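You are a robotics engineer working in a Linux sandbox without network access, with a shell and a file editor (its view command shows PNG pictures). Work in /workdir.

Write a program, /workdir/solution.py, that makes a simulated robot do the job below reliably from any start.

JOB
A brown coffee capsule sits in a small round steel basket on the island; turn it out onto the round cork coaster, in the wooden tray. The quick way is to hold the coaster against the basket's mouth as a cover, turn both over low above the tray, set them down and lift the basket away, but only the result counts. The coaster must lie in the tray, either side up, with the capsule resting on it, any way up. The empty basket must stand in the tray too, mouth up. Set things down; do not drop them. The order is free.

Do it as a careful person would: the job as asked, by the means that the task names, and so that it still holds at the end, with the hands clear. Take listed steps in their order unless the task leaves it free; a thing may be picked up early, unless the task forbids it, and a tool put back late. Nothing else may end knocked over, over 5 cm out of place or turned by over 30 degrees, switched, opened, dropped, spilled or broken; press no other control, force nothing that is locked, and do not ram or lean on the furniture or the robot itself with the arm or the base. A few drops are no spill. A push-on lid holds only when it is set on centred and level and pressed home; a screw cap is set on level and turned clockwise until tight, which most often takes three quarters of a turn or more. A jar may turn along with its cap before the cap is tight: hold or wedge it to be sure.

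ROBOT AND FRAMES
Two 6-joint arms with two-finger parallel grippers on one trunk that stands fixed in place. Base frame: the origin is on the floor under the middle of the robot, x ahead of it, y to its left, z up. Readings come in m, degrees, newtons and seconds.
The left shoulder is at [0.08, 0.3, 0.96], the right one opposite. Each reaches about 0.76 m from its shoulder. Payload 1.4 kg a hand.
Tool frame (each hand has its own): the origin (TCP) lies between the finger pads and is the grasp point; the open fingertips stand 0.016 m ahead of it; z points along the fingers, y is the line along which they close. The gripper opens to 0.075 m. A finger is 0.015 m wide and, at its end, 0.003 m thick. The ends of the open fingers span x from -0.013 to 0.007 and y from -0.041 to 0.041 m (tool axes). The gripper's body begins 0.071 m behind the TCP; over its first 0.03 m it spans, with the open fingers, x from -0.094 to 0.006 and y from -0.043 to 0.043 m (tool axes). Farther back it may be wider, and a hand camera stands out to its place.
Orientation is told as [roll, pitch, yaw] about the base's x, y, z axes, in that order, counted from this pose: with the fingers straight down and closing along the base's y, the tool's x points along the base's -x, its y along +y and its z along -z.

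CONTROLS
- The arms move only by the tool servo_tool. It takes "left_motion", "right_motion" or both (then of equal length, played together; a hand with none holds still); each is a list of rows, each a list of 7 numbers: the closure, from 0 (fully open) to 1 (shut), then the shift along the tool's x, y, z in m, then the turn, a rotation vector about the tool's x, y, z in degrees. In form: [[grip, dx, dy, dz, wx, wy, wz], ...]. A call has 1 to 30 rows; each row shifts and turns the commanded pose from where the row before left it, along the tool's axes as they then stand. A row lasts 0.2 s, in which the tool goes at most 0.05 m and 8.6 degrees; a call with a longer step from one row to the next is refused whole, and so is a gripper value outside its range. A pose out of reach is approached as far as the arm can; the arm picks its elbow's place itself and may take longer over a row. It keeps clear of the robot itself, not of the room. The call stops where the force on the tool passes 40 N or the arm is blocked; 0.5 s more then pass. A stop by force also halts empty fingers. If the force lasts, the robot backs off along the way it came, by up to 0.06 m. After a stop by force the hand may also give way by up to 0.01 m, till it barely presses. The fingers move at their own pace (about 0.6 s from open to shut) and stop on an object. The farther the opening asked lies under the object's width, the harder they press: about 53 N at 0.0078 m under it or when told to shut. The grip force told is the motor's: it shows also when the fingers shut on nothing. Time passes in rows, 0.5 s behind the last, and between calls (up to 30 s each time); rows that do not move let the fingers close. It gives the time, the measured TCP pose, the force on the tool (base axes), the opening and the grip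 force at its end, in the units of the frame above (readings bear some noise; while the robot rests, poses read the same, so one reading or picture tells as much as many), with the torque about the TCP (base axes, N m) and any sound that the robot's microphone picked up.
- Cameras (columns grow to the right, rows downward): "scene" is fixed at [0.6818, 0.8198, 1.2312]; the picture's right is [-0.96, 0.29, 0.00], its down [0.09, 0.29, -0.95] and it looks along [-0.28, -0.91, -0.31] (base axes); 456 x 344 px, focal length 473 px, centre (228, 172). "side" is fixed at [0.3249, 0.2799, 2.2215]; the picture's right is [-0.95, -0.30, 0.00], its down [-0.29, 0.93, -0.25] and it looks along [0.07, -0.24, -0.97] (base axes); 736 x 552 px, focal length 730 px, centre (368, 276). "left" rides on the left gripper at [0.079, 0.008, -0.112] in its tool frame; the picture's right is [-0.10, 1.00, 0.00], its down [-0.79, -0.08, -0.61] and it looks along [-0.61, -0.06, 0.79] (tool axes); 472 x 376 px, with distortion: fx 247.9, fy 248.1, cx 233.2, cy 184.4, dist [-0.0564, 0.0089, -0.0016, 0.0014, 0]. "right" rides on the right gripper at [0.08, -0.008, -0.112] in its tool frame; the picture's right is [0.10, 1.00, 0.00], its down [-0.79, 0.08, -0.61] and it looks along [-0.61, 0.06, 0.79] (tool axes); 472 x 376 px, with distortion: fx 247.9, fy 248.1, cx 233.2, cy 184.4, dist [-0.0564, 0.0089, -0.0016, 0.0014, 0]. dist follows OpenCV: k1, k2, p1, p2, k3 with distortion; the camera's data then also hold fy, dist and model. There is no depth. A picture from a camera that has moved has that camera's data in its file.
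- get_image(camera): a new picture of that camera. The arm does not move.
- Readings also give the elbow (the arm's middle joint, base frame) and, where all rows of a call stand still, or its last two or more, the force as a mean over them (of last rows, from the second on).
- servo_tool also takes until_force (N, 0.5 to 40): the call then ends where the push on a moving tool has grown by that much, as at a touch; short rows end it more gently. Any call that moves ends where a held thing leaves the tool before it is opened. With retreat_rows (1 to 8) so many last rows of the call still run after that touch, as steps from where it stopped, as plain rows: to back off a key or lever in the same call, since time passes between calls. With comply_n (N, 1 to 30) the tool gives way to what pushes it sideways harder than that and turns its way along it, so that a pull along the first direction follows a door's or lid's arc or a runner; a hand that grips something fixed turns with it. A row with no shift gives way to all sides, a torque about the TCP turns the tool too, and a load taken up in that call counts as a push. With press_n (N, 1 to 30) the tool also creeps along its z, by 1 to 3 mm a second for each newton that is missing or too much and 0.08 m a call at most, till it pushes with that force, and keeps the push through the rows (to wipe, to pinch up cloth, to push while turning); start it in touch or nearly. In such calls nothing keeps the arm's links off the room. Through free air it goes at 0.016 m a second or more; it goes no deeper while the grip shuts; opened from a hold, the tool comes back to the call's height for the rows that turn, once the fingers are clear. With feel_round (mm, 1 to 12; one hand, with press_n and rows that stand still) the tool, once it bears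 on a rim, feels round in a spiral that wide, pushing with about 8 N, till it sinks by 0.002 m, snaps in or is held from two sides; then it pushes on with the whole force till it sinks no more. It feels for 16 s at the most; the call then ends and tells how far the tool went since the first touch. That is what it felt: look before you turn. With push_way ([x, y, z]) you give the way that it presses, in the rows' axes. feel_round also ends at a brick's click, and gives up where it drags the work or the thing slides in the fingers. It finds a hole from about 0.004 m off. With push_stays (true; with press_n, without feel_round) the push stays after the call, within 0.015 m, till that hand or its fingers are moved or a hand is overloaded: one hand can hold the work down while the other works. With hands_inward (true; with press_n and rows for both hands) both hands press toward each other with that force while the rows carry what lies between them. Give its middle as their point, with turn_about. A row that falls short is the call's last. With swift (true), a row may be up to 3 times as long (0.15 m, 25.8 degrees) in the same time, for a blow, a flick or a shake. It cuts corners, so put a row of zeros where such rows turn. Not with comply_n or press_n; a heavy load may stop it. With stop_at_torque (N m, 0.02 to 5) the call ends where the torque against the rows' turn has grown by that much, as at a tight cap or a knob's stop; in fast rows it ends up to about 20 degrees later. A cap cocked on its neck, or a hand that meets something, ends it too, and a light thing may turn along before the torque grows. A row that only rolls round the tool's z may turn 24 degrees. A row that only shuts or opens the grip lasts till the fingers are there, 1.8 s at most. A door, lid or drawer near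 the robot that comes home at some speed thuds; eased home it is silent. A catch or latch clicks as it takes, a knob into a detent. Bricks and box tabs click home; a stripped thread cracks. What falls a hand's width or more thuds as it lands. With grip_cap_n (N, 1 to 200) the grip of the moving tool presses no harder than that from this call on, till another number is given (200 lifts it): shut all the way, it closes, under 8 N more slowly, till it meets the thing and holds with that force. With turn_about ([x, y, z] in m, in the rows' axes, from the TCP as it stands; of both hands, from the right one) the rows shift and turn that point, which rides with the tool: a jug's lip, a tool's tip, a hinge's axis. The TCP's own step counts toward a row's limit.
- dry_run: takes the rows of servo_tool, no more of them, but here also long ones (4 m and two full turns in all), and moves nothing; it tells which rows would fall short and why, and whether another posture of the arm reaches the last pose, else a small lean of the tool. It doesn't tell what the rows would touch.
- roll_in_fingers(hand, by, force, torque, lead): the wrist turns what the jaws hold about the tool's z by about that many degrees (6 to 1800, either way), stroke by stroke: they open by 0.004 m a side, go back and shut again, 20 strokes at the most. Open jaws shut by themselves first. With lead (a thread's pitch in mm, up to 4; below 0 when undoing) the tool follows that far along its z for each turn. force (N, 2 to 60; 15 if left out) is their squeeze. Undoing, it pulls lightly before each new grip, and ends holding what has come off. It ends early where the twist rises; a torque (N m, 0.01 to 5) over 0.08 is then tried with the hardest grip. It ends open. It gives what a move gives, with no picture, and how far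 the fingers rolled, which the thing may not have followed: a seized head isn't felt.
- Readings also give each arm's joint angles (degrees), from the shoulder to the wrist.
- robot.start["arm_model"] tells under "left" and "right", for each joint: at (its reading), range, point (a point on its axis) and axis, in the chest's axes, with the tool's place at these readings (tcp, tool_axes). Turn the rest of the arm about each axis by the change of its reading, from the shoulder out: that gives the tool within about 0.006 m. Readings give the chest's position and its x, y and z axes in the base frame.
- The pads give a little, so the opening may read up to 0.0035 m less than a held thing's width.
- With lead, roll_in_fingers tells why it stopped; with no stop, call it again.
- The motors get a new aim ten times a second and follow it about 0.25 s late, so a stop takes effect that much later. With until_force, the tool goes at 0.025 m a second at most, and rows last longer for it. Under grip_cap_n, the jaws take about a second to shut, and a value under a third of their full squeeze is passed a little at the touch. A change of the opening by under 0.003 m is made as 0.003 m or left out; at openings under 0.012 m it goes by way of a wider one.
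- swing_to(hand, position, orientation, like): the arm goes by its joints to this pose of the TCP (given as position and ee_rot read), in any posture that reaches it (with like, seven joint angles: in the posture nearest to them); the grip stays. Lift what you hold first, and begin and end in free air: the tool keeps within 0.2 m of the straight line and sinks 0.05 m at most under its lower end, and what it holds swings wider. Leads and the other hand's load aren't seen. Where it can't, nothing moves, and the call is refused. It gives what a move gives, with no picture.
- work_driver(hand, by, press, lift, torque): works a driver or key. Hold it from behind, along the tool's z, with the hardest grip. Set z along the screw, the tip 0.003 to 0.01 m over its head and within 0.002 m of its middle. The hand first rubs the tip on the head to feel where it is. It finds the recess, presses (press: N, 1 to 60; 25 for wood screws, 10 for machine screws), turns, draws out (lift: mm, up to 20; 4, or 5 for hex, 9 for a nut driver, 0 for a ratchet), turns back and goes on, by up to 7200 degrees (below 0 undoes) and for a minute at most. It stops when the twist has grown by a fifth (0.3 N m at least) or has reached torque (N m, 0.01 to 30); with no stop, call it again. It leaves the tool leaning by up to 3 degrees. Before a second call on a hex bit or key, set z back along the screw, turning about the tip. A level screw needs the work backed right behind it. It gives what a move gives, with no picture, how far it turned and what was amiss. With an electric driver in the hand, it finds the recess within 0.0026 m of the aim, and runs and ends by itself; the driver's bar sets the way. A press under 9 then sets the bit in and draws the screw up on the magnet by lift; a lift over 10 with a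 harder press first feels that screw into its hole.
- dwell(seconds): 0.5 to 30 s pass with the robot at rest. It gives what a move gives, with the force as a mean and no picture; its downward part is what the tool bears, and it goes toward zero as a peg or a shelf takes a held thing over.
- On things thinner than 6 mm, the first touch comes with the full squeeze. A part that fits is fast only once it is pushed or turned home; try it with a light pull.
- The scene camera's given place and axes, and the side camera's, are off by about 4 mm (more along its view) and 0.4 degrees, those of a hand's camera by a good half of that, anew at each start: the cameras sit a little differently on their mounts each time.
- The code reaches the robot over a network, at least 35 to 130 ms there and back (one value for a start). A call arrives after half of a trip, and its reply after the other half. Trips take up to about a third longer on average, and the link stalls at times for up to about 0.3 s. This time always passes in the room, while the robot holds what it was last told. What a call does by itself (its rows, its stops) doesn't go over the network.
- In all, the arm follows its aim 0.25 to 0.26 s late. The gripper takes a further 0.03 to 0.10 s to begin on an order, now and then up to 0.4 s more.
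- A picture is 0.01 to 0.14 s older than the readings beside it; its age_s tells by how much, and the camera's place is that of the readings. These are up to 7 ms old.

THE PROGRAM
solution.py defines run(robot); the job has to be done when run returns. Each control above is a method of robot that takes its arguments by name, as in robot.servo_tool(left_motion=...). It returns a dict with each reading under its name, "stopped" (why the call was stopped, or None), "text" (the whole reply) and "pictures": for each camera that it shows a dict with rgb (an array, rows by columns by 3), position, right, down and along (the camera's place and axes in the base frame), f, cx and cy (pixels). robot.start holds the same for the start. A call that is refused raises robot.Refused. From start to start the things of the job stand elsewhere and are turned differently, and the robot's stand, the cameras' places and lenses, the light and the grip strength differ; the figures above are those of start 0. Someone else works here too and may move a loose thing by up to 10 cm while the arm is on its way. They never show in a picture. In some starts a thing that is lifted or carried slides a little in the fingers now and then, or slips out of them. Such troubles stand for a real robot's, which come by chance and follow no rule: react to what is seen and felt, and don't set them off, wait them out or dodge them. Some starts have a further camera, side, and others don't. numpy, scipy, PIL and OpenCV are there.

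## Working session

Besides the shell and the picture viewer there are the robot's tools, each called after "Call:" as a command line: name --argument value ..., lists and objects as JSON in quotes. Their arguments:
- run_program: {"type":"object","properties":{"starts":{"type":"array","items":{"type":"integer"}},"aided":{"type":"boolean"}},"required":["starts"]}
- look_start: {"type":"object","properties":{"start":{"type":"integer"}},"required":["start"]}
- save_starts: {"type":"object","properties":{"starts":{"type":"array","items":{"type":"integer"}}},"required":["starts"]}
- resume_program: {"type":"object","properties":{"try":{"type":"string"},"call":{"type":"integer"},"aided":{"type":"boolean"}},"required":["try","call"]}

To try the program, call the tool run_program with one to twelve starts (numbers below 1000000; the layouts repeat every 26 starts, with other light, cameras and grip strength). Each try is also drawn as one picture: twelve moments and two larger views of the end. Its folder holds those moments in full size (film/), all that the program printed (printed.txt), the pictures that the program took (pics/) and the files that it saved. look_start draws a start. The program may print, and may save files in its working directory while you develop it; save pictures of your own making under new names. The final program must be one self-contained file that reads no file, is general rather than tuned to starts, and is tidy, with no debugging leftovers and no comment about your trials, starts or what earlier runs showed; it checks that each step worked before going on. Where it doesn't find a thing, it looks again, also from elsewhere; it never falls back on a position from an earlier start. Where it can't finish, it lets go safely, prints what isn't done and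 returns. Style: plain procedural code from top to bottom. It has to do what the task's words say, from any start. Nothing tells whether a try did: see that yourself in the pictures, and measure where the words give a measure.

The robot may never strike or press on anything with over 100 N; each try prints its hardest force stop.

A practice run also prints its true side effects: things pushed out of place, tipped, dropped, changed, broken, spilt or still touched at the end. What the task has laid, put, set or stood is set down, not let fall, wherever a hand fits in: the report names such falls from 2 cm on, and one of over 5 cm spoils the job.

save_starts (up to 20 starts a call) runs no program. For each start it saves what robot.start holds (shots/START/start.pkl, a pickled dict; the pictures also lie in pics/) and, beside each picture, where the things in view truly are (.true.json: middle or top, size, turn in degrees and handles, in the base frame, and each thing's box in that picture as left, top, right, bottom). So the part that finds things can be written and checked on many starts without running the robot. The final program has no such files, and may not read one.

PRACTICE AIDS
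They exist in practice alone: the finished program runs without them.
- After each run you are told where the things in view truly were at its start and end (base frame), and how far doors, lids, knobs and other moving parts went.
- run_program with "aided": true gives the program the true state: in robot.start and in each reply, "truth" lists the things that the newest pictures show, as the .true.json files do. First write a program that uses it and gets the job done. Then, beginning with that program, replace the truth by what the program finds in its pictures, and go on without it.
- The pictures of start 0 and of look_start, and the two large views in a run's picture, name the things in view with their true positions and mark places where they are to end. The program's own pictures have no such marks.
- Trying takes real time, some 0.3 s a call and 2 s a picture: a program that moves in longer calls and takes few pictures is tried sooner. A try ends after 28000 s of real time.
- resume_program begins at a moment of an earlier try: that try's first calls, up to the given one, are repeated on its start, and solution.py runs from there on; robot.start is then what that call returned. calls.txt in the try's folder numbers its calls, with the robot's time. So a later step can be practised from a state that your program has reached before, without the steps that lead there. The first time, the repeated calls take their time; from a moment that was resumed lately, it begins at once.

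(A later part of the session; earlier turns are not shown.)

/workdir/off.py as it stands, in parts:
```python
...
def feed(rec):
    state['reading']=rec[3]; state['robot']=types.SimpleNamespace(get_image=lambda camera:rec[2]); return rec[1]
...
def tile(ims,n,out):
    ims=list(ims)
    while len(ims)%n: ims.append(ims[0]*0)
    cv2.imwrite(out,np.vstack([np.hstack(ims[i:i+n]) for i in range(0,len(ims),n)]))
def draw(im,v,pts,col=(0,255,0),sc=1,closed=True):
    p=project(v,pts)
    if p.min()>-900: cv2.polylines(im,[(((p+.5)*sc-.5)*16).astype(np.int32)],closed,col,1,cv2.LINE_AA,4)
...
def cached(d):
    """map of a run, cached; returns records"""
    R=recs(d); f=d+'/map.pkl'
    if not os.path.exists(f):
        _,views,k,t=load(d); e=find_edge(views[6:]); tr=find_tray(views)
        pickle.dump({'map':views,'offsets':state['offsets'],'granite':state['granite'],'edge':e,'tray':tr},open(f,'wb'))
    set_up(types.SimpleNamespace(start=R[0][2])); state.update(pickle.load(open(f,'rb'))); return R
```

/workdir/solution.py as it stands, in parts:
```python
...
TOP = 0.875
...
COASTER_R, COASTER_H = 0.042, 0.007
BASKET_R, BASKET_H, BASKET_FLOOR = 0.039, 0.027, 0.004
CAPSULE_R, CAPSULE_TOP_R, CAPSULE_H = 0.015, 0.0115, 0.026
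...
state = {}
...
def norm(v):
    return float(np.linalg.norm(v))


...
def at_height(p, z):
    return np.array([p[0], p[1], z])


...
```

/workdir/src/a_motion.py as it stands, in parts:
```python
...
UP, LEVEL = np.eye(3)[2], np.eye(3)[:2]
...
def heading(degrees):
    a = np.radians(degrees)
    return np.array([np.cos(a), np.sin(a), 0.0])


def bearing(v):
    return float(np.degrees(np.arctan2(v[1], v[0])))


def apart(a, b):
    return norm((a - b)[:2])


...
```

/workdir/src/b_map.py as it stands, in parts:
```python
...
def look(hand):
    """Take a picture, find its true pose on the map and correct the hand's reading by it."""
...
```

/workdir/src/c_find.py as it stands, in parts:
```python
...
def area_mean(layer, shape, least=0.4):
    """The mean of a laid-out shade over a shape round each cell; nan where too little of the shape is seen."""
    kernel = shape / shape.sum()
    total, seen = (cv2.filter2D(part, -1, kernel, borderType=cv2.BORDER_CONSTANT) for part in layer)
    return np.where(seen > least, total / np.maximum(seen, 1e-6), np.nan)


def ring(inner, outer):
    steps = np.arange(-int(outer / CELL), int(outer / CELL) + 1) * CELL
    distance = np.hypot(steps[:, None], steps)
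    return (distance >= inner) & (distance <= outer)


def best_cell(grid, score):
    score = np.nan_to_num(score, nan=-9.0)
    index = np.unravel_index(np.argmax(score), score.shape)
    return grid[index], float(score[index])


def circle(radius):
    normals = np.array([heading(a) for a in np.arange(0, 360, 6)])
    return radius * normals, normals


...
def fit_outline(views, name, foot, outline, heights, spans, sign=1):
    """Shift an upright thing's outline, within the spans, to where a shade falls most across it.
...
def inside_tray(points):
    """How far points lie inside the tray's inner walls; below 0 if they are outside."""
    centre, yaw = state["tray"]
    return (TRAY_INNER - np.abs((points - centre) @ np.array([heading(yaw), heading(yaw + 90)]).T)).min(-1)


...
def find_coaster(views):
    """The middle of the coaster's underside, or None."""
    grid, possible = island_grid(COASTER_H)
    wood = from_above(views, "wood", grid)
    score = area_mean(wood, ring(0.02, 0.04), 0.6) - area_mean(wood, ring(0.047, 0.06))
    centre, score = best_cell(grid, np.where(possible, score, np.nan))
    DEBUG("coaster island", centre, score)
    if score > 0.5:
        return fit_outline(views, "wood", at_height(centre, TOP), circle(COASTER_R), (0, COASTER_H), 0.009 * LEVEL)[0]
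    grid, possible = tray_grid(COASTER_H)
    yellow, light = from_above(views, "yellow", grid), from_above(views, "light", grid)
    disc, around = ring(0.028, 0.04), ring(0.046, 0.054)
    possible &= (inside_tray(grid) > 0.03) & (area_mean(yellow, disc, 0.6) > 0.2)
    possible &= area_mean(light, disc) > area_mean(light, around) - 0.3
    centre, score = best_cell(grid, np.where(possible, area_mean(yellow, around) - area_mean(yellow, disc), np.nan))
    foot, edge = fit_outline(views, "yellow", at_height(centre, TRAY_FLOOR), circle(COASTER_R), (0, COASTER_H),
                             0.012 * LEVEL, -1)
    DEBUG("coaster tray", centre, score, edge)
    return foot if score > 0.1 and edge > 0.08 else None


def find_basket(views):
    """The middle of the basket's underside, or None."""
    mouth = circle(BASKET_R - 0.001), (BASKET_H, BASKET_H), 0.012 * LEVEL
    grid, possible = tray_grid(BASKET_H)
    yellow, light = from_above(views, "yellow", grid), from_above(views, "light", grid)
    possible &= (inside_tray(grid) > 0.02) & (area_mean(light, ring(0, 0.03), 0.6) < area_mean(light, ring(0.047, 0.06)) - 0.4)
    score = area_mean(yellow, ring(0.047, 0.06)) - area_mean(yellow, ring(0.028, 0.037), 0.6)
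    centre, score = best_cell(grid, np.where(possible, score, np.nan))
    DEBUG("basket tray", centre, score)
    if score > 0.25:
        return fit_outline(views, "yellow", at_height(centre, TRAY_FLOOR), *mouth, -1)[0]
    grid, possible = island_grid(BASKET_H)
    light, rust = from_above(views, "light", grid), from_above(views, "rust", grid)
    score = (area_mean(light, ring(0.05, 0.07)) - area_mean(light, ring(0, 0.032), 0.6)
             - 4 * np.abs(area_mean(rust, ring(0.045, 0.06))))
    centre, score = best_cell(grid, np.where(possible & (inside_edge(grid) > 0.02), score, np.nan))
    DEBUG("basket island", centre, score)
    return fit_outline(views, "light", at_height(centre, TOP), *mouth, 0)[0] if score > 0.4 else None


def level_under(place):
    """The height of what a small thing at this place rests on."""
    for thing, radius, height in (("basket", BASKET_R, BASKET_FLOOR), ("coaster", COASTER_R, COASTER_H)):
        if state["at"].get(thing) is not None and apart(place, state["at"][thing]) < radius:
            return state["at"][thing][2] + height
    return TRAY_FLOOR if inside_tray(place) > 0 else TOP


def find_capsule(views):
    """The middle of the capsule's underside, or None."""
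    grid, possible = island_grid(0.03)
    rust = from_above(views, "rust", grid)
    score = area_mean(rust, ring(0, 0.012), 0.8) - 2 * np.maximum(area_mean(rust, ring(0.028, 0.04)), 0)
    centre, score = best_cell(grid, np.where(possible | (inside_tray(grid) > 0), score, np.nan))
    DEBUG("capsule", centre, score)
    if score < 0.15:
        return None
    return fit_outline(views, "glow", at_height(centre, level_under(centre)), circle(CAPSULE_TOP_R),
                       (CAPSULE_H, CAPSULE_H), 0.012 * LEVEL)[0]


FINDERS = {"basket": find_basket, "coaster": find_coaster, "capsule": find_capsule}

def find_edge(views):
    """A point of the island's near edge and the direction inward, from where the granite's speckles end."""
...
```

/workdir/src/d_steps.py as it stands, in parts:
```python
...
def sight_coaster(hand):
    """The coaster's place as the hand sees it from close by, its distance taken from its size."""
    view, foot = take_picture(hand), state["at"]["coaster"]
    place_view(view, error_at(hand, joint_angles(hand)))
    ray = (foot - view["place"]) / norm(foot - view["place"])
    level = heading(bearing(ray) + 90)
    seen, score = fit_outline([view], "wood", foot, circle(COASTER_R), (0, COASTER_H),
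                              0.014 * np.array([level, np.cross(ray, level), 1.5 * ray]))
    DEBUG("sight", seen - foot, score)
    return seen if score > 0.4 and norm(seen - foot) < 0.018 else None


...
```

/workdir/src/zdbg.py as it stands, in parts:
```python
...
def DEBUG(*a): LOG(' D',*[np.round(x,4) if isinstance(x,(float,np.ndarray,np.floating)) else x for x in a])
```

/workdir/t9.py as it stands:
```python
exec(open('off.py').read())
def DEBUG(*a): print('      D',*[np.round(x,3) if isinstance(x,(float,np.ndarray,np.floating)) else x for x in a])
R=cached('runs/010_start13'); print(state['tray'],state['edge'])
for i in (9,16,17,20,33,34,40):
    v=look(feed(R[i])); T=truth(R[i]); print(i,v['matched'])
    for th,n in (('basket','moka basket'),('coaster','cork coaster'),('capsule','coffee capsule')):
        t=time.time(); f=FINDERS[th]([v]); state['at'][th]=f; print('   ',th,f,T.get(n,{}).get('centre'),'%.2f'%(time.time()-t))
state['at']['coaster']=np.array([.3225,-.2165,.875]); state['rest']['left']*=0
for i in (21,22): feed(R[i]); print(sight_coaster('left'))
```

```bash
cd /workdir && python3 - <<'E'
s=open('src/c_find.py').read()
s=s.replace('''    score = area_mean(wood, ring(0.02, 0.04), 0.6) - area_mean(wood, ring(0.047, 0.06))
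    centre, score = best_cell(grid, np.where(possible, score, np.nan))
    DEBUG("coaster island", centre, score)
    if score > 0.5:
        return fit_outline(views, "wood", at_height(centre, TOP), circle(COASTER_R), (0, COASTER_H), 0.009 * LEVEL)[0]
''','''    score = area_mean(wood, ring(0.02, 0.04), 0.6) - area_mean(wood, ring(0.047, 0.06), 0.5)
    centre, score = best_cell(grid, np.where(possible, score, np.nan))
    foot, edge = fit_outline(views, "wood", at_height(centre, TOP), circle(COASTER_R), (0, COASTER_H), 0.009 * LEVEL)
    DEBUG("coaster island", centre, score, edge)
    if score > 0.65 and edge > 0.45:
        return foot
''')
s=s.replace("*mouth, 0)[0] if score > 0.4 else None","*mouth, 0)[0] if score > 0.7 else None")
old=s[s.index("    score = area_mean(rust, ring(0, 0.012)"):s.index("FINDERS =")]
new='''    score = area_mean(rust, ring(0, 0.012), 0.8) - 4 * np.maximum(area_mean(rust, ring(0.035, 0.06)), 0)
    centre, score = best_cell(grid, np.where(possible | (inside_tray(grid) > 0), score, np.nan))
    DEBUG("capsule", centre, score)
    if score < 0.15:
        return None
    foot, basket = at_height(centre, level_under(centre)), state["at"].get("basket")
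    if basket is not None and apart(foot, basket) < BASKET_R:
        return fit_outline(views, "glow", foot, circle(CAPSULE_TOP_R), (CAPSULE_H, CAPSULE_H), 0.012 * LEVEL)[0]
    return fit_outline(views, "rust", foot, circle(CAPSULE_R), (0.004, CAPSULE_H), 0.015 * LEVEL)[0]


'''
s=s.replace(old,new); open('src/c_find.py','w').write(s)
s=open('src/d_steps.py').read()
s=s.replace("0.014 * np.array([level","0.018 * np.array([level").replace("norm(seen - foot) < 0.018","norm(seen - foot) < 0.028")
open('src/d_steps.py','w').write(s)
E
python3 t9.py | tail -22; cat > b.sh <<'E'
cat src/[a-y]_*.py src/zdbg.py > solution.py; python3 -m pyflakes solution.py 2>/dev/null; python3 -c "import ast;ast.parse(open('solution.py').read())"
E
sh b.sh
```

```text
      D capsule [0.418 0.114 0.905] 0.457
    capsule [0.4216 0.1121 0.888 ] [0.421, 0.11, 0.901] 0.05
34 402
      D basket tray [0.419 0.102 0.911] 0.466
    basket [0.4147 0.1065 0.884 ] [0.416, 0.106, 0.897] 0.04
      D coaster island [0.618 0.024 0.882] 0.545 0.218
      D coaster tray [0.435 0.082 0.891] 0.258 0.191
    coaster [0.4315 0.1002 0.884 ] [0.485, 0.25, 0.887] 0.09
      D capsule [0.418 0.114 0.905] 0.36
    capsule [0.4191 0.1116 0.888 ] [0.421, 0.11, 0.901] 0.05
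40 41
      D basket tray [0.421 0.106 0.911] 0.551
    basket [0.4189 0.1086 0.884 ] [0.416, 0.106, 0.897] 0.04
      D coaster island [0.692 0.164 0.882] 0.434 0.202
      D coaster tray [0.489 0.248 0.891] 0.291 0.191
    coaster [0.4904 0.2465 0.884 ] [0.485, 0.25, 0.887] 0.09
      D capsule [0.476 0.248 0.905] 0.558
    capsule [0.4811 0.2432 0.891 ] [0.48, 0.244, 0.904] 0.05
      D sight [ 0.013 -0.005  0.004] 0.687
[ 0.3356 -0.2215  0.8792]
      D sight [ 0.016 -0.004  0.007] 0.727
[ 0.3382 -0.2203  0.8816]
```

Call:
run_program --starts '[0,1,2,3,4,5]' --aided true

```text
start 0: the program ran to its end; ended at 201 s after 142 calls; force stops 0; side effects: coaster on the floor; picture: runs/011_start0/film.png
truly, at the start (base frame, m): cork coaster middle [0.541, -0.309, 0.878], turned 172.0 degrees; wooden tray top [0.52, 0.199, 0.884], turned -89.0 degrees; coffee capsule middle [0.56, -0.12, 0.892], turned -90.0 degrees; moka basket middle [0.56, -0.12, 0.888], turned -90.0 degrees; wooden tray middle [0.52, 0.199, 0.895], turned -89.0 degrees
truly, at the end (base frame, m): 
t=144  ['heard: thud']
{'basket': np.True_, 'coaster': np.True_, 'capsule': True}

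start 1: the program ran to its end; ended at 277 s after 212 calls; force stops 0; side effects: none; picture: runs/011_start1/film.png
truly, at the start (base frame, m): cork coaster middle [0.466, -0.143, 0.878], turned 127.0 degrees; wooden tray top [0.475, 0.305, 0.884], turned -85.0 degrees; coffee capsule middle [0.51, -0.02, 0.892], turned -90.0 degrees; moka basket middle [0.51, -0.02, 0.888], turned -90.0 degrees; wooden tray middle [0.475, 0.305, 0.895], turned -85.0 degrees; egg middle [0.733, -0.217, 0.9], turned 167.0 degrees; earthenware dish middle [0.75, -0.24, 0.891], turned 85.0 degrees
truly, at the end (base frame, m): cork coaster middle [0.506, 0.358, 0.887], turned 170.0 degrees; wooden tray top [0.479, 0.307, 0.884], turned -84.0 degrees; coffee capsule middle [0.507, 0.352, 0.904], turned -41.0 degrees; moka basket middle [0.437, 0.21, 0.897], turned -66.0 degrees; wooden tray middle [0.479, 0.307, 0.895], turned -84.0 degrees
{'basket': np.True_, 'coaster': np.True_, 'capsule': True}

start 2: the program ran to its end; ended at 57 s after 41 calls; force stops 0; side effects: none; picture: runs/011_start2/film.png
truly, at the start (base frame, m): cork coaster middle [0.504, -0.192, 0.878], turned -4.0 degrees; wooden tray top [0.51, 0.3, 0.884], turned -90.0 degrees; coffee capsule middle [0.51, -0.02, 0.892], turned -90.0 degrees; moka basket middle [0.51, -0.02, 0.888], turned -90.0 degrees; wooden tray middle [0.51, 0.3, 0.895], turned -90.0 degrees; egg middle [0.733, -0.217, 0.9], turned 167.0 degrees; egg middle [0.745, -0.273, 0.9], turned 157.0 degrees; earthenware dish middle [0.75, -0.24, 0.891], turned 85.0 degrees
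truly, at the end (base frame, m): cork coaster middle [0.504, -0.192, 0.878], turned -4.0 degrees; wooden tray top [0.51, 0.3, 0.884], turned -90.0 degrees; coffee capsule middle [0.51, -0.02, 0.892], turned -90.0 degrees; moka basket middle [0.51, -0.02, 0.888], turned -90.0 degrees; wooden tray middle [0.51, 0.3, 0.895], turned -90.0 degrees
{'basket': np.False_, 'coaster': np.False_, 'capsule': False}

start 3: the program ran to its end; ended at 212 s after 149 calls; force stops 0; side effects: none; picture: runs/011_start3/film.png
truly, at the start (base frame, m): cork coaster middle [0.438, -0.258, 0.878], turned -38.0 degrees; wooden tray top [0.51, 0.25, 0.884], turned -90.0 degrees; coffee capsule middle [0.51, -0.07, 0.892], turned -90.0 degrees; moka basket middle [0.51, -0.07, 0.888], turned -90.0 degrees; wooden tray middle [0.51, 0.25, 0.895], turned -90.0 degrees; egg middle [0.733, -0.267, 0.9], turned 167.0 degrees; egg middle [0.745, -0.323, 0.9], turned 157.0 degrees; earthenware dish middle [0.75, -0.29, 0.891], turned 85.0 degrees
truly, at the end (base frame, m): cork coaster middle [0.525, 0.3, 0.887], turned -12.0 degrees; wooden tray top [0.51, 0.25, 0.884], turned -90.0 degrees; coffee capsule middle [0.53, 0.295, 0.904], turned -61.0 degrees; moka basket middle [0.451, 0.157, 0.897], turned -78.0 degrees; wooden tray middle [0.51, 0.25, 0.895], turned -90.0 degrees
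{'basket': np.True_, 'coaster': np.True_, 'capsule': True}

start 4: the program ran to its end; ended at 172 s after 125 calls; force stops 0; side effects: none; picture: runs/011_start4/film.png
truly, at the start (base frame, m): cork coaster middle [0.518, -0.184, 0.878], turned -140.0 degrees; wooden tray top [0.48, 0.287, 0.884], turned -84.0 degrees; coffee capsule middle [0.51, -0.02, 0.892], turned -90.0 degrees; moka basket middle [0.51, -0.02, 0.888], turned -90.0 degrees; wooden tray middle [0.48, 0.287, 0.895], turned -84.0 degrees; egg middle [0.733, -0.217, 0.9], turned 167.0 degrees; egg middle [0.745, -0.273, 0.9], turned 157.0 degrees
truly, at the end (base frame, m): cork coaster middle [0.38, -0.257, 0.878], turned -134.0 degrees; wooden tray top [0.48, 0.287, 0.884], turned -84.0 degrees; coffee capsule middle [0.44, 0.196, 0.901], turned -80.0 degrees; moka basket middle [0.435, 0.196, 0.897], turned -79.0 degrees; wooden tray middle [0.48, 0.287, 0.895], turned -84.0 degrees
{'basket': np.True_, 'coaster': np.False_, 'capsule': False}

start 5: the program ran to its end; ended at 266 s after 157 calls; force stops 0; side effects: none; picture: runs/011_start5/film.png
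truly, at the start (base frame, m): cork coaster middle [0.468, -0.233, 0.878], turned 53.0 degrees; wooden tray top [0.479, 0.241, 0.884], turned 80.0 degrees; coffee capsule middle [0.51, -0.07, 0.892], turned -90.0 degrees; moka basket middle [0.51, -0.07, 0.888], turned -90.0 degrees; wooden tray middle [0.479, 0.241, 0.895], turned 80.0 degrees; egg middle [0.733, -0.267, 0.9], turned 167.0 degrees; egg middle [0.745, -0.323, 0.9], turned 157.0 degrees; earthenware dish middle [0.75, -0.29, 0.891], turned 85.0 degrees
truly, at the end (base frame, m): cork coaster middle [0.499, 0.281, 0.887], turned 79.0 degrees; wooden tray top [0.479, 0.241, 0.884], turned 80.0 degrees; coffee capsule middle [0.407, 0.156, 0.901], turned -98.0 degrees; moka basket middle [0.408, 0.155, 0.897], turned -98.0 degrees; wooden tray middle [0.479, 0.241, 0.895], turned 80.0 degrees
{'basket': np.True_, 'coaster': np.True_, 'capsule': True}
```

```bash
cd /workdir && for s in 0 2 4; do echo "=== $s"; grep -v -e '^     [lr] t=' -e '^  PIC' runs/011_start$s/log.txt | cut -c1-150 | tail -n +5 | head -70; done
```

```text
=== 0
 D coaster island [ 0.524 -0.306  0.882] 0.9539 0.5445
 D capsule [ 0.538 -0.126  0.905] 0.3296
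 D carry basket
 D basket tray [ 0.2708 -0.035   0.911 ] -9.0
 D basket island [ 0.536 -0.132  0.902] 1.0079
FOUND basket [ 0.5469 -0.1191  0.875 ] true [0.56, -0.12, 0.888] yaw -90.0 tilt 0
SNAP basket around w 0.0239 true [0.56, -0.12, 0.888] yaw -90.0 tilt 0
SNAP basket gripped w 0.0065 true [0.556, -0.118, 0.889] yaw -92.0 tilt 1
SNAP basket lifted w 0.0065 true [0.553, -0.12, 0.936] yaw -92.0 tilt 2
SNAP basket carried w 0.0065 true [0.469, 0.109, 0.943] yaw -91.0 tilt 0
SNAP basket down w 0.0065 true [0.471, 0.11, 0.898] yaw -91.0 tilt 0
 D basket tray [0.4588 0.115  0.911 ] 0.4842
FOUND basket [0.4566 0.1128 0.884 ] true [0.471, 0.11, 0.897] yaw -91.0 tilt 0
 D carry coaster
 D edge 0.0915 0.4005 0.018
 D coaster island [ 0.526 -0.308  0.882] 0.9735 0.5526
FOUND coaster [ 0.5274 -0.3087  0.875 ] true [0.541, -0.309, 0.878] yaw 172.0 tilt 0
 D coaster island [ 0.526 -0.304  0.882] 0.9739 0.6989
FOUND coaster [ 0.5287 -0.3077  0.875 ] true [0.541, -0.309, 0.878] yaw 172.0 tilt 0
 D edge 0.07 0.4005 0.024
 D coaster island [ 0.468 -0.212  0.882] 0.9783 0.5372
FOUND coaster [ 0.4692 -0.212   0.875 ] true [0.482, -0.212, 0.878] yaw 168.0 tilt 0
 D coaster island [ 0.466 -0.21   0.882] 0.9896 0.5531
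FOUND coaster [ 0.4698 -0.2094  0.875 ] true [0.482, -0.212, 0.878] yaw 168.0 tilt 0
 D edge 0.072 0.3935 -0.072
 D coaster island [ 0.414 -0.21   0.882] 0.9375 0.5161
FOUND coaster [ 0.4125 -0.2068  0.875 ] true [0.426, -0.211, 0.878] yaw 168.0 tilt 0
 D coaster island [ 0.408 -0.208  0.882] 0.8709 0.4869
FOUND coaster [ 0.4106 -0.2098  0.875 ] true [0.426, -0.211, 0.878] yaw 168.0 tilt 0
  TEXT ['heard: thud']
 D edge 0.062 0.3995 0.012
 D coaster island [ 0.396 -0.158  0.882] 0.1183 0.0597
 D coaster tray [ 0.2708 -0.035   0.891 ] -9.0 0.0
FOUND coaster [ 0.4053 -0.2073  0.875 ] true [0.426, -0.211, 0.878] yaw 168.0 tilt 0
 D coaster island [0.492 0.01  0.882] 0.3559 0.2041
 D coaster tray [0.4768 0.133  0.891 ] 0.2171 0.2456
FOUND coaster [0.4798 0.1538 0.884 ] true [0.426, -0.211, 0.878] yaw 168.0 tilt 0
 D basket tray [0.4568 0.113  0.911 ] 0.4742
FOUND basket [0.4565 0.113  0.884 ] true [0.471, 0.11, 0.897] yaw -91.0 tilt 0
 D capsule [0.47  0.054 0.905] 0.1848
FOUND capsule [0.4747 0.044  0.884 ] true [0.47, 0.111, 0.901] yaw -91.0 tilt 0
 D carry capsule
 D capsule [0.46  0.116 0.905] 0.2927
FOUND capsule [0.456 0.113 0.888] true [0.47, 0.111, 0.901] yaw -91.0 tilt 0
 D capsule [0.458 0.118 0.905] 0.3429
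FOUND capsule [0.4564 0.1144 0.888 ] true [0.47, 0.111, 0.901] yaw -91.0 tilt 0
 D carry capsule
 D capsule [0.458 0.118 0.905] 0.3392
FOUND capsule [0.4564 0.1144 0.888 ] true [0.47, 0.111, 0.901] yaw -91.0 tilt 0
SNAP capsule around w 0.0399 true [0.47, 0.111, 0.901] yaw -91.0 tilt 0
SNAP capsule gripped w 0.0262 true [0.47, 0.111, 0.901] yaw -91.0 tilt 0
SNAP capsule lifted w 0.0262 true [0.47, 0.111, 0.901] yaw -91.0 tilt 0
SNAP capsule down w 0.027 true [0.47, 0.111, 0.901] yaw -91.0 tilt 0
 D capsule [0.484 0.16  0.905] 0.6228
FOUND capsule [0.4935 0.1576 0.891 ] true [0.47, 0.111, 0.901] yaw -91.0 tilt 0
=== 2
 D coaster island [ 0.51  -0.186  0.882] 0.9517 0.5806
 D capsule [ 0.506 -0.016  0.905] 0.247
 D carry basket
 D basket tray [0.2708 0.0671 0.911 ] -9.0
 D basket island [0.5   0.01  0.902] 0.9496
FOUND basket [0.4978 0.0048 0.875 ] true [0.51, -0.02, 0.888] yaw -90.0 tilt 0
 D basket tray [0.2708 0.0671 0.911 ] -9.0
 D basket island [ 0.51  -0.01   0.902] 1.0382
FOUND basket [ 0.5158 -0.0162  0.875 ] true [0.51, -0.02, 0.888] yaw -90.0 tilt 0
 D carry basket
 D basket tray [0.2708 0.0671 0.911 ] -9.0
 D basket island [0.5   0.01  0.902] 0.9596
FOUND basket [0.4975 0.0038 0.875 ] true [0.51, -0.02, 0.888] yaw -90.0 tilt 0
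 D basket tray [0.2708 0.0671 0.911 ] -9.0
 D basket island [ 0.508 -0.008  0.902] 1.0417
FOUND basket [ 0.516  -0.0158  0.875 ] true [0.51, -0.02, 0.888] yaw -90.0 tilt 0
 D carry basket
 D basket tray [0.2708 0.0671 0.911 ] -9.0
 D basket island [0.5   0.01  0.902] 0.9413
FOUND basket [0.4975 0.004  0.875 ] true [0.51, -0.02, 0.888] yaw -90.0 tilt 0
 D basket tray [0.2708 0.0671 0.911 ] -9.0
 D basket island [ 0.508 -0.008  0.902] 1.0397
FOUND basket [ 0.516  -0.0164  0.875 ] true [0.51, -0.02, 0.888] yaw -90.0 tilt 0
 D carry basket
 D basket tray [0.2708 0.0671 0.911 ] -9.0
 D basket island [0.5   0.01  0.902] 0.9591
FOUND basket [0.4975 0.004  0.875 ] true [0.51, -0.02, 0.888] yaw -90.0 tilt 0
 D basket tray [0.2708 0.0671 0.911 ] -9.0
 D basket island [ 0.508 -0.008  0.902] 1.0398
FOUND basket [ 0.516 -0.015  0.875] true [0.51, -0.02, 0.888] yaw -90.0 tilt 0
 D carry basket
 D basket tray [0.2708 0.0671 0.911 ] -9.0
 D basket island [0.5   0.01  0.902] 0.9597
FOUND basket [0.4972 0.004  0.875 ] true [0.51, -0.02, 0.888] yaw -90.0 tilt 0
 D basket tray [0.2708 0.0671 0.911 ] -9.0
 D basket island [ 0.508 -0.008  0.902] 1.0205
FOUND basket [ 0.5161 -0.0154  0.875 ] true [0.51, -0.02, 0.888] yaw -90.0 tilt 0
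=== 4
 D coaster island [ 0.528 -0.168  0.882] 0.9277 0.5214
 D capsule [ 0.508 -0.006  0.905] 0.2017
 D carry basket
 D basket tray [0.2345 0.0636 0.911 ] -9.0
 D basket island [0.502 0.022 0.902] 0.9052
FOUND basket [0.5012 0.0159 0.875 ] true [0.51, -0.02, 0.888] yaw -90.0 tilt 0
 D basket tray [0.5785 0.1736 0.911 ] -0.4698
 D basket island [0.51  0.002 0.902] 0.9318
FOUND basket [ 0.516  -0.0055  0.875 ] true [0.51, -0.02, 0.888] yaw -90.0 tilt 0
 D carry basket
 D basket tray [0.2345 0.0636 0.911 ] -9.0
 D basket island [0.506 0.018 0.902] 0.8811
FOUND basket [0.5046 0.0036 0.875 ] true [0.51, -0.02, 0.888] yaw -90.0 tilt 0
SNAP basket down w 0.0246 true [0.509, -0.012, 0.888] yaw -83.0 tilt 0
 D basket tray [0.2345 0.0636 0.911 ] -9.0
 D basket island [0.51  0.008 0.902] 1.0019
FOUND basket [0.5147 0.0033 0.875 ] true [0.509, -0.012, 0.888] yaw -83.0 tilt 0
 D carry basket
 D basket tray [0.2345 0.0636 0.911 ] -9.0
 D basket island [0.504 0.028 0.902] 0.9082
FOUND basket [0.498  0.0142 0.875 ] true [0.509, -0.012, 0.888] yaw -83.0 tilt 0
SNAP basket around w 0.024 true [0.506, -0.001, 0.888] yaw -77.0 tilt 0
SNAP basket gripped w 0.0035 true [0.488, 0.008, 0.89] yaw -110.0 tilt 3
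SNAP basket lifted w 0.0035 true [0.488, 0.01, 0.956] yaw -110.0 tilt 2
SNAP basket carried w 0.0035 true [0.431, 0.195, 0.943] yaw -80.0 tilt 2
SNAP basket down w 0.0035 true [0.434, 0.195, 0.899] yaw -80.0 tilt 2
 D basket tray [0.4305 0.2096 0.911 ] 0.4515
FOUND basket [0.4301 0.2092 0.884 ] true [0.435, 0.196, 0.897] yaw -79.0 tilt 0
 D carry coaster
 D edge 0.069 0.3765 -0.054
 D coaster island [ 0.53  -0.168  0.882] 0.9538 0.5103
FOUND coaster [ 0.5305 -0.167   0.875 ] true [0.518, -0.184, 0.878] yaw -140.0 tilt 0
 D coaster island [ 0.526 -0.168  0.882] 0.9683 0.5104
FOUND coaster [ 0.5297 -0.1705  0.875 ] true [0.518, -0.184, 0.878] yaw -140.0 tilt 0
 D edge 0.0742 0.3765 -0.054
 D coaster island [ 0.566 -0.23   0.882] 0.7999 0.7287
FOUND coaster [ 0.5702 -0.238   0.875 ] true [0.555, -0.256, 0.878] yaw -140.0 tilt 0
 D coaster island [ 0.566 -0.24   0.882] 0.9505 0.5488
FOUND coaster [ 0.5699 -0.241   0.875 ] true [0.555, -0.256, 0.878] yaw -140.0 tilt 0
 D edge 0.0723 0.2415 -0.054
 D coaster island [ 0.396 -0.248  0.882] 0.9286 0.5755
FOUND coaster [ 0.3952 -0.2452  0.875 ] true [0.38, -0.257, 0.878] yaw -134.0 tilt 0
 D coaster island [ 0.394 -0.246  0.882] 0.9617 0.5818
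FOUND coaster [ 0.3974 -0.246   0.875 ] true [0.38, -0.257, 0.878] yaw -134.0 tilt 0
 D carry coaster
 D edge 0.0695 0.2415 -0.054
 D coaster island [ 0.396 -0.248  0.882] 0.9281 0.6081
FOUND coaster [ 0.3952 -0.2453  0.875 ] true [0.38, -0.257, 0.878] yaw -134.0 tilt 0
 D coaster island [ 0.394 -0.246  0.882] 0.9645 0.5758
FOUND coaster [ 0.3974 -0.246   0.875 ] true [0.38, -0.257, 0.878] yaw -134.0 tilt 0
 D carry coaster
 D edge 0.0701 0.3775 -0.03
 D coaster island [ 0.396 -0.248  0.882] 0.9273 0.5965
FOUND coaster [ 0.3952 -0.2453  0.875 ] true [0.38, -0.257, 0.878] yaw -134.0 tilt 0
 D coaster island [ 0.394 -0.246  0.882] 0.9626 0.5668
FOUND coaster [ 0.3974 -0.2462  0.875 ] true [0.38, -0.257, 0.878] yaw -134.0 tilt 0
 D carry coaster
 D edge 0.0769 0.2415 -0.072
 D coaster island [ 0.396 -0.248  0.882] 0.9228 0.6051
FOUND coaster [ 0.395  -0.2453  0.875 ] true [0.38, -0.257, 0.878] yaw -134.0 tilt 0
 D coaster island [ 0.394 -0.246  0.882] 0.9641 0.5479
FOUND coaster [ 0.3974 -0.246   0.875 ] true [0.38, -0.257, 0.878] yaw -134.0 tilt 0
 D carry coaster
 D edge 0.0715 0.2415 -0.078
 D coaster island [ 0.396 -0.248  0.882] 0.9269 0.5997
FOUND coaster [ 0.395  -0.2455  0.875 ] true [0.38, -0.257, 0.878] yaw -134.0 tilt 0
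 D coaster island [ 0.394 -0.246  0.882] 0.9621 0.5641
FOUND coaster [ 0.3975 -0.246   0.875 ] true [0.38, -0.257, 0.878] yaw -134.0 tilt 0
```

```bash
cd /workdir && cat > t10.py <<'E'
exec(open('off.py').read())
L=[]
def DEBUG(*a): L.append(a)
ims=[]
for s in (0,4):
    d='runs/011_start%d'%s; R=cached(d); e0=state['edge']; print(e0)
    lines=open(d+'/log.txt').read().split('\n'); idx=[]
    for i,l in enumerate(lines):
        if l.startswith(' D edge') and lines[i-1].startswith('  PIC'): idx.append(int(lines[i-1].split()[1]))
    for i in idx[:4]:
        v=look(feed(R[i])); e=find_edge([v]); print(i,v['matched'],v['place'],L[-1])
        im=v['rgb'][...,::-1].copy()
        for ee,col in ((e0,(0,255,0)),(e,(0,0,255))):
            draw(im,v,np.array([ee[0]+t*heading(bearing(ee[1])+90)+TOP*UP for t in np.linspace(-.1,.2,20)]),col,closed=False)
        ims.append(im)
tile(ims,4,'v/t.png')
E
python3 t10.py
```

```text
(array([ 0.3975, -0.2105,  0.    ]), array([ 1., -0.,  0.]))
16 605 [ 0.4351 -0.3887  1.0967] ('edge', np.float64(0.09135282262423483), np.float64(0.40049999999999997), np.float64(0.0180000000000001))
18 686 [ 0.4423 -0.2958  1.0938] ('edge', np.float64(0.06985020688300303), np.float64(0.40049999999999997), np.float64(0.024000000000000105))
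20 741 [ 0.4419 -0.2913  1.0929] ('edge', np.float64(0.0720307113488871), np.float64(0.3935), np.float64(-0.07199999999999998))
22 661 [ 0.4414 -0.2855  1.0933] ('edge', np.float64(0.06206629457690721), np.float64(0.39949999999999997), np.float64(0.012000000000000094))
(array([ 0.3765, -0.2105,  0.    ]), array([0.9991, 0.042 , 0.    ]))
21 804 [ 0.4139 -0.2566  1.0944] ('edge', np.float64(0.06913353538696541), np.float64(0.3765), np.float64(-0.053999999999999965))
23 763 [ 0.415  -0.2557  1.0957] ('edge', np.float64(0.07412392694517926), np.float64(0.3765), np.float64(-0.053999999999999965))
25 762 [ 0.4193 -0.3269  1.0941] ('edge', np.float64(0.07237603846575434), np.float64(0.2415), np.float64(-0.053999999999999965))
27 782 [ 0.4201 -0.3249  1.0968] ('edge', np.float64(0.06937951329249191), np.float64(0.2415), np.float64(-0.053999999999999965))
```

View /workdir/v/t.png

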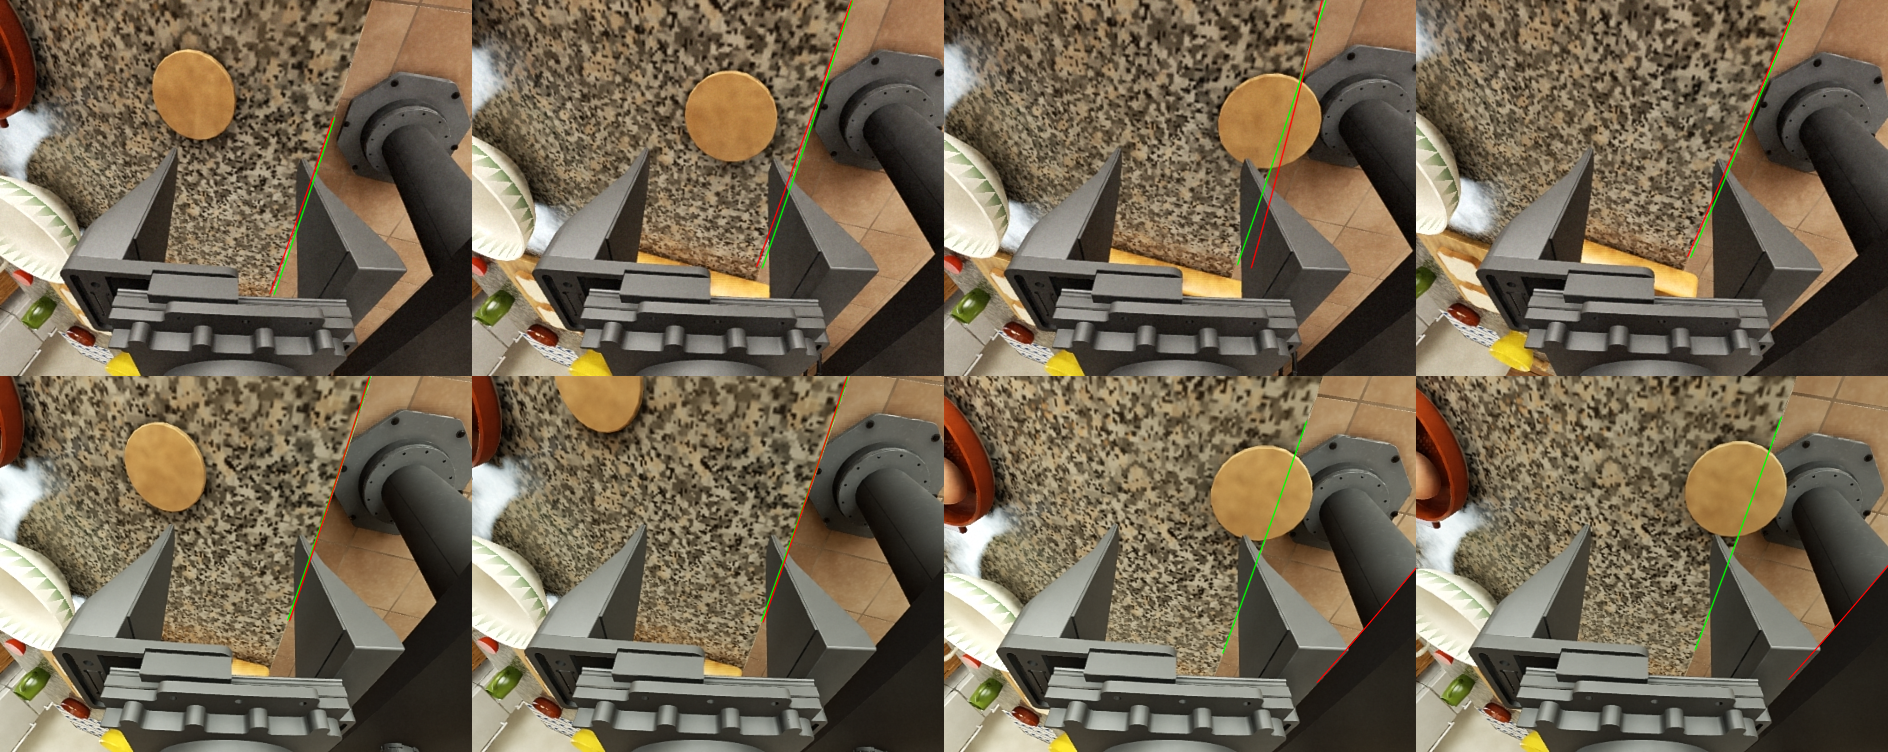

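```bash
cd /workdir && for s in 1 5; do echo "=== $s"; grep -v -e '^     [lr] t=' -e '^ D edge' -e '^ D basket tray.*-9.0' -e '^ D coaster island' runs/011_start$s/log.txt | cut -c1-130 | tail -n +12 | tr '\n' '|' | sed 's/|  PIC \([0-9]*\) \([lr]\)[a-z ]*|/\n\1\2 /g' | cut -c1-200; done
```

```text
=== 1
 D capsule [ 0.506 -0.022  0.905] 0.2303| D carry basket
9l  D basket island [ 0.508 -0.012  0.902] 1.0661|FOUND basket [ 0.5129 -0.0192  0.875 ] true [0.51, -0.02, 0.888] yaw -90.0 tilt 0
10l SNAP basket around w 0.0235 true [0.51, -0.02, 0.888] yaw -90.0 tilt 0
11l SNAP basket gripped w 0.0059 true [0.507, -0.017, 0.889] yaw -98.0 tilt 1
12l SNAP basket lifted w 0.0059 true [0.505, -0.016, 0.952] yaw -98.0 tilt 0
13l SNAP basket carried w 0.0059 true [0.429, 0.209, 0.943] yaw -66.0 tilt 0
14l SNAP basket down w 0.0059 true [0.431, 0.209, 0.898] yaw -67.0 tilt 1
15l  D basket tray [0.4305 0.2112 0.911 ] 0.5868|FOUND basket [0.4327 0.2131 0.884 ] true [0.432, 0.209, 0.897] yaw -67.0 tilt 0| D carry coaster
16r FOUND coaster [ 0.4683 -0.1428  0.875 ] true [0.466, -0.143, 0.878] yaw 127.0 tilt 0
17r FOUND coaster [ 0.469  -0.1435  0.875 ] true [0.466, -0.143, 0.878] yaw 127.0 tilt 0
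18r FOUND coaster [ 0.373  -0.1424  0.875 ] true [0.371, -0.143, 0.878] yaw 131.0 tilt 0
19l  D sight [ 0.002  -0.0005  0.0035] 0.8421
20r FOUND coaster [ 0.3761 -0.1437  0.875 ] true [0.373, -0.144, 0.878] yaw 131.0 tilt 0| D carry coaster
21r FOUND coaster [ 0.3747 -0.1432  0.875 ] true [0.373, -0.144, 0.878] yaw 131.0 tilt 0
22l  D sight [ 0.0003 -0.0009  0.004 ] 0.8737
23l SNAP coaster around w 0.0448 true [0.373, -0.144, 0.878] yaw 131.0 tilt 0
24l SNAP coaster gripped w 0.0062 true [0.379, -0.148, 0.893] yaw 130.0 tilt 21
25l SNAP coaster inboard w 0.0062 true [0.45, -0.1, 0.901] yaw 130.0 tilt 27
26l SNAP coaster carried w 0.0059 true [0.503, 0.353, 0.951] yaw 167.0 tilt 29
27l SNAP coaster down w 0.0059 true [0.506, 0.355, 0.911] yaw 165.0 tilt 36
28l  D coaster tray [0.5025 0.3592 0.891 ] 0.2952 0.235|FOUND coaster [0.5055 0.3581 0.884 ] true [0.502, 0.355, 0.887] yaw 169.0 tilt 0
29l  D basket tray [0.4305 0.2132 0.911 ] 0.5889|FOUND basket [0.4312 0.2132 0.884 ] true [0.432, 0.209, 0.897] yaw -67.0 tilt 0
30r  D capsule [0.436 0.222 0.905] 0.3692|FOUND capsule [0.4319 0.227  0.888 ] true [0.434, 0.21, 0.901] yaw -62.0 tilt 0| D carry capsule
31l  D capsule [0.606 0.204 0.905] 0.2129|FOUND capsule [0.5971 0.2045 0.884 ] true [0.434, 0.21, 0.901] yaw -62.0 tilt 0
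32l  D capsule [0.606 0.204 0.905] 0.2063|FOUND capsule [0.5978 0.2028 0.884 ] true [0.434, 0.21, 0.901] yaw -62.0 tilt 0| D carry capsule
33l  D capsule [0.606 0.204 0.905] 0.2101|FOUND capsule [0.5989 0.2019 0.884 ] true [0.434, 0.21, 0.901] yaw -62.0 tilt 0
34l SNAP capsule down w 0.0402 true [0.434, 0.21, 0.901] yaw -62.0 tilt 0
35l  D capsule [0.606 0.204 0.905] 0.2172|FOUND capsule [0.5992 0.2006 0.884 ] true [0.434, 0.21, 0.901] yaw -62.0 tilt 0| D carry capsule
36l  D capsule [0.606 0.204 0.905] 0.213|FOUND capsule [0.5989 0.2015 0.884 ] true [0.434, 0.21, 0.901] yaw -62.0 tilt 0
37l SNAP capsule down w 0.04 true [0.434, 0.21, 0.901] yaw -62.0 tilt 0
38l  D capsule [0.606 0.204 0.905] 0.2051|FOUND capsule [0.5982 0.2034 0.884 ] true [0.434, 0.21, 0.901] yaw -62.0 tilt 0| D carry capsule
39l  D capsule [0.606 0.204 0.905] 0.2047|FOUND capsule [0.5992 0.2022 0.884 ] true [0.434, 0.21, 0.901] yaw -62.0 tilt 0
40l SNAP capsule around w 0.0397 true [0.434, 0.21, 0.901] yaw -62.0 tilt 0
41l SNAP capsule gripped w 0.0 true [0.435, 0.209, 0.901] yaw -62.0 tilt 0
42l SNAP capsule down w 0.0 true [0.435, 0.209, 0.901] yaw -62.0 tilt 0
43l  D capsule [0.606 0.204 0.905] 0.1036
44l   PIC 45 left 
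46l   PIC 47 left | D capsule [0.44  0.214 0.905] 0.2022
48l  D capsule [0.44  0.214 0.905] 0.1948|FOUND capsule [0.4381 0.2133 0.888 ] true [0.439, 0.211, 0.901] yaw -61.0 tilt 0| D carry capsule
49l  D capsule [0.438 0.214 0.905] 0.2012|FOUND capsule [0.4384 0.2129 0.888 ] true [0.439, 0.211, 0.901] yaw -61.0 tilt 0
50l SNAP capsule around w 0.0392 true [0.439, 0.211, 0.901] yaw -61.0 tilt 0
51l SNAP capsule gripped w 0.0262 true [0.439, 0.209, 0.901] yaw -61.0 tilt 0
52l SNAP capsule lifted w 0.0262 true [0.437, 0.209, 0.937] yaw -61.0 tilt 1
53l SNAP capsule down w 0.0262 true [0.507, 0.352, 0.904] yaw -41.0 tilt 0
54l  D capsule [0.498 0.356 0.905] 0.6132|FOUND capsule [0.5051 0.3547 0.891 ] true [0.507, 0.352, 0.904] yaw -41.0 tilt 0|
=== 5
 D basket island [ 0.514 -0.072  0.902] 1.0622| D capsule [ 0.51  -0.068  0.905] 0.2895| D carry basket
9r  D basket island [ 0.504 -0.084  0.902] 0.9653|FOUND basket [ 0.5191 -0.0648  0.875 ] true [0.51, -0.07, 0.888] yaw -90.0 tilt 0
10r SNAP basket around w 0.024 true [0.51, -0.07, 0.888] yaw -90.0 tilt 0
11r SNAP basket gripped w 0.0043 true [0.502, -0.073, 0.889] yaw -105.0 tilt 0
12r SNAP basket lifted w 0.0043 true [0.5, -0.075, 0.935] yaw -105.0 tilt 2
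13r SNAP basket carried w 0.004 true [0.408, 0.155, 0.94] yaw -98.0 tilt 0
14r SNAP basket down w 0.004 true [0.408, 0.155, 0.898] yaw -98.0 tilt 0
15l  D basket tray [0.4105 0.162  0.911 ] 0.5514|FOUND basket [0.4101 0.1616 0.884 ] true [0.408, 0.155, 0.897] yaw -98.0 tilt 0| D carry coaster
16r FOUND coaster [ 0.479  -0.2269  0.875 ] true [0.468, -0.233, 0.878] yaw 53.0 tilt 0
17r FOUND coaster [ 0.4795 -0.2273  0.875 ] true [0.468, -0.233, 0.878] yaw 53.0 tilt 0
18r FOUND coaster [ 0.3778 -0.229   0.875 ] true [0.368, -0.234, 0.878] yaw 47.0 tilt 0
19l  D sight [ 0.0056 -0.0048  0.0065] 0.5707
20r FOUND coaster [ 0.3833 -0.2337  0.875 ] true [0.37, -0.238, 0.878] yaw 48.0 tilt 0| D carry coaster
21r FOUND coaster [ 0.3806 -0.2324  0.875 ] true [0.37, -0.238, 0.878] yaw 48.0 tilt 0
22l  D sight [ 0.0073 -0.0046  0.006 ] 0.601
23r FOUND coaster [ 0.3851 -0.2354  0.875 ] true [0.372, -0.24, 0.878] yaw 48.0 tilt 0| D carry coaster
24r FOUND coaster [ 0.3828 -0.2345  0.875 ] true [0.372, -0.24, 0.878] yaw 48.0 tilt 0
25l  D sight [ 0.0061 -0.0045  0.0064] 0.5519
26r FOUND coaster [ 0.3864 -0.2372  0.875 ] true [0.373, -0.242, 0.878] yaw 48.0 tilt 0| D carry coaster
27r FOUND coaster [ 0.3838 -0.236   0.875 ] true [0.373, -0.242, 0.878] yaw 48.0 tilt 0
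28l  D sight [ 0.0053 -0.0035  0.0067] 0.5843
29l SNAP coaster around w 0.0445 true [0.373, -0.242, 0.878] yaw 48.0 tilt 0
30l SNAP coaster gripped w 0.0067 true [0.38, -0.245, 0.897] yaw 48.0 tilt 21
31l SNAP coaster inboard w 0.0067 true [0.447, -0.199, 0.901] yaw 48.0 tilt 28
32l SNAP coaster carried w 0.0067 true [0.503, 0.281, 0.962] yaw 79.0 tilt 28
33l SNAP coaster down w 0.0067 true [0.504, 0.282, 0.919] yaw 79.0 tilt 36
34l  D coaster tray [0.4365 0.156  0.891 ] 0.3192 0.3789|FOUND coaster [0.4223 0.1432 0.884 ] true [0.499, 0.281, 0.887] yaw 79.0 tilt 0
35l  D basket tray [0.4105 0.162  0.911 ] 0.5348|FOUND basket [0.4101 0.1613 0.884 ] true [0.408, 0.155, 0.897] yaw -98.0 tilt 0
36r  D capsule [0.438 0.11  0.905] 0.1599|FOUND capsule [0.4275 0.1276 0.891 ] true [0.407, 0.156, 0.901] yaw -98.0 tilt 0|
```

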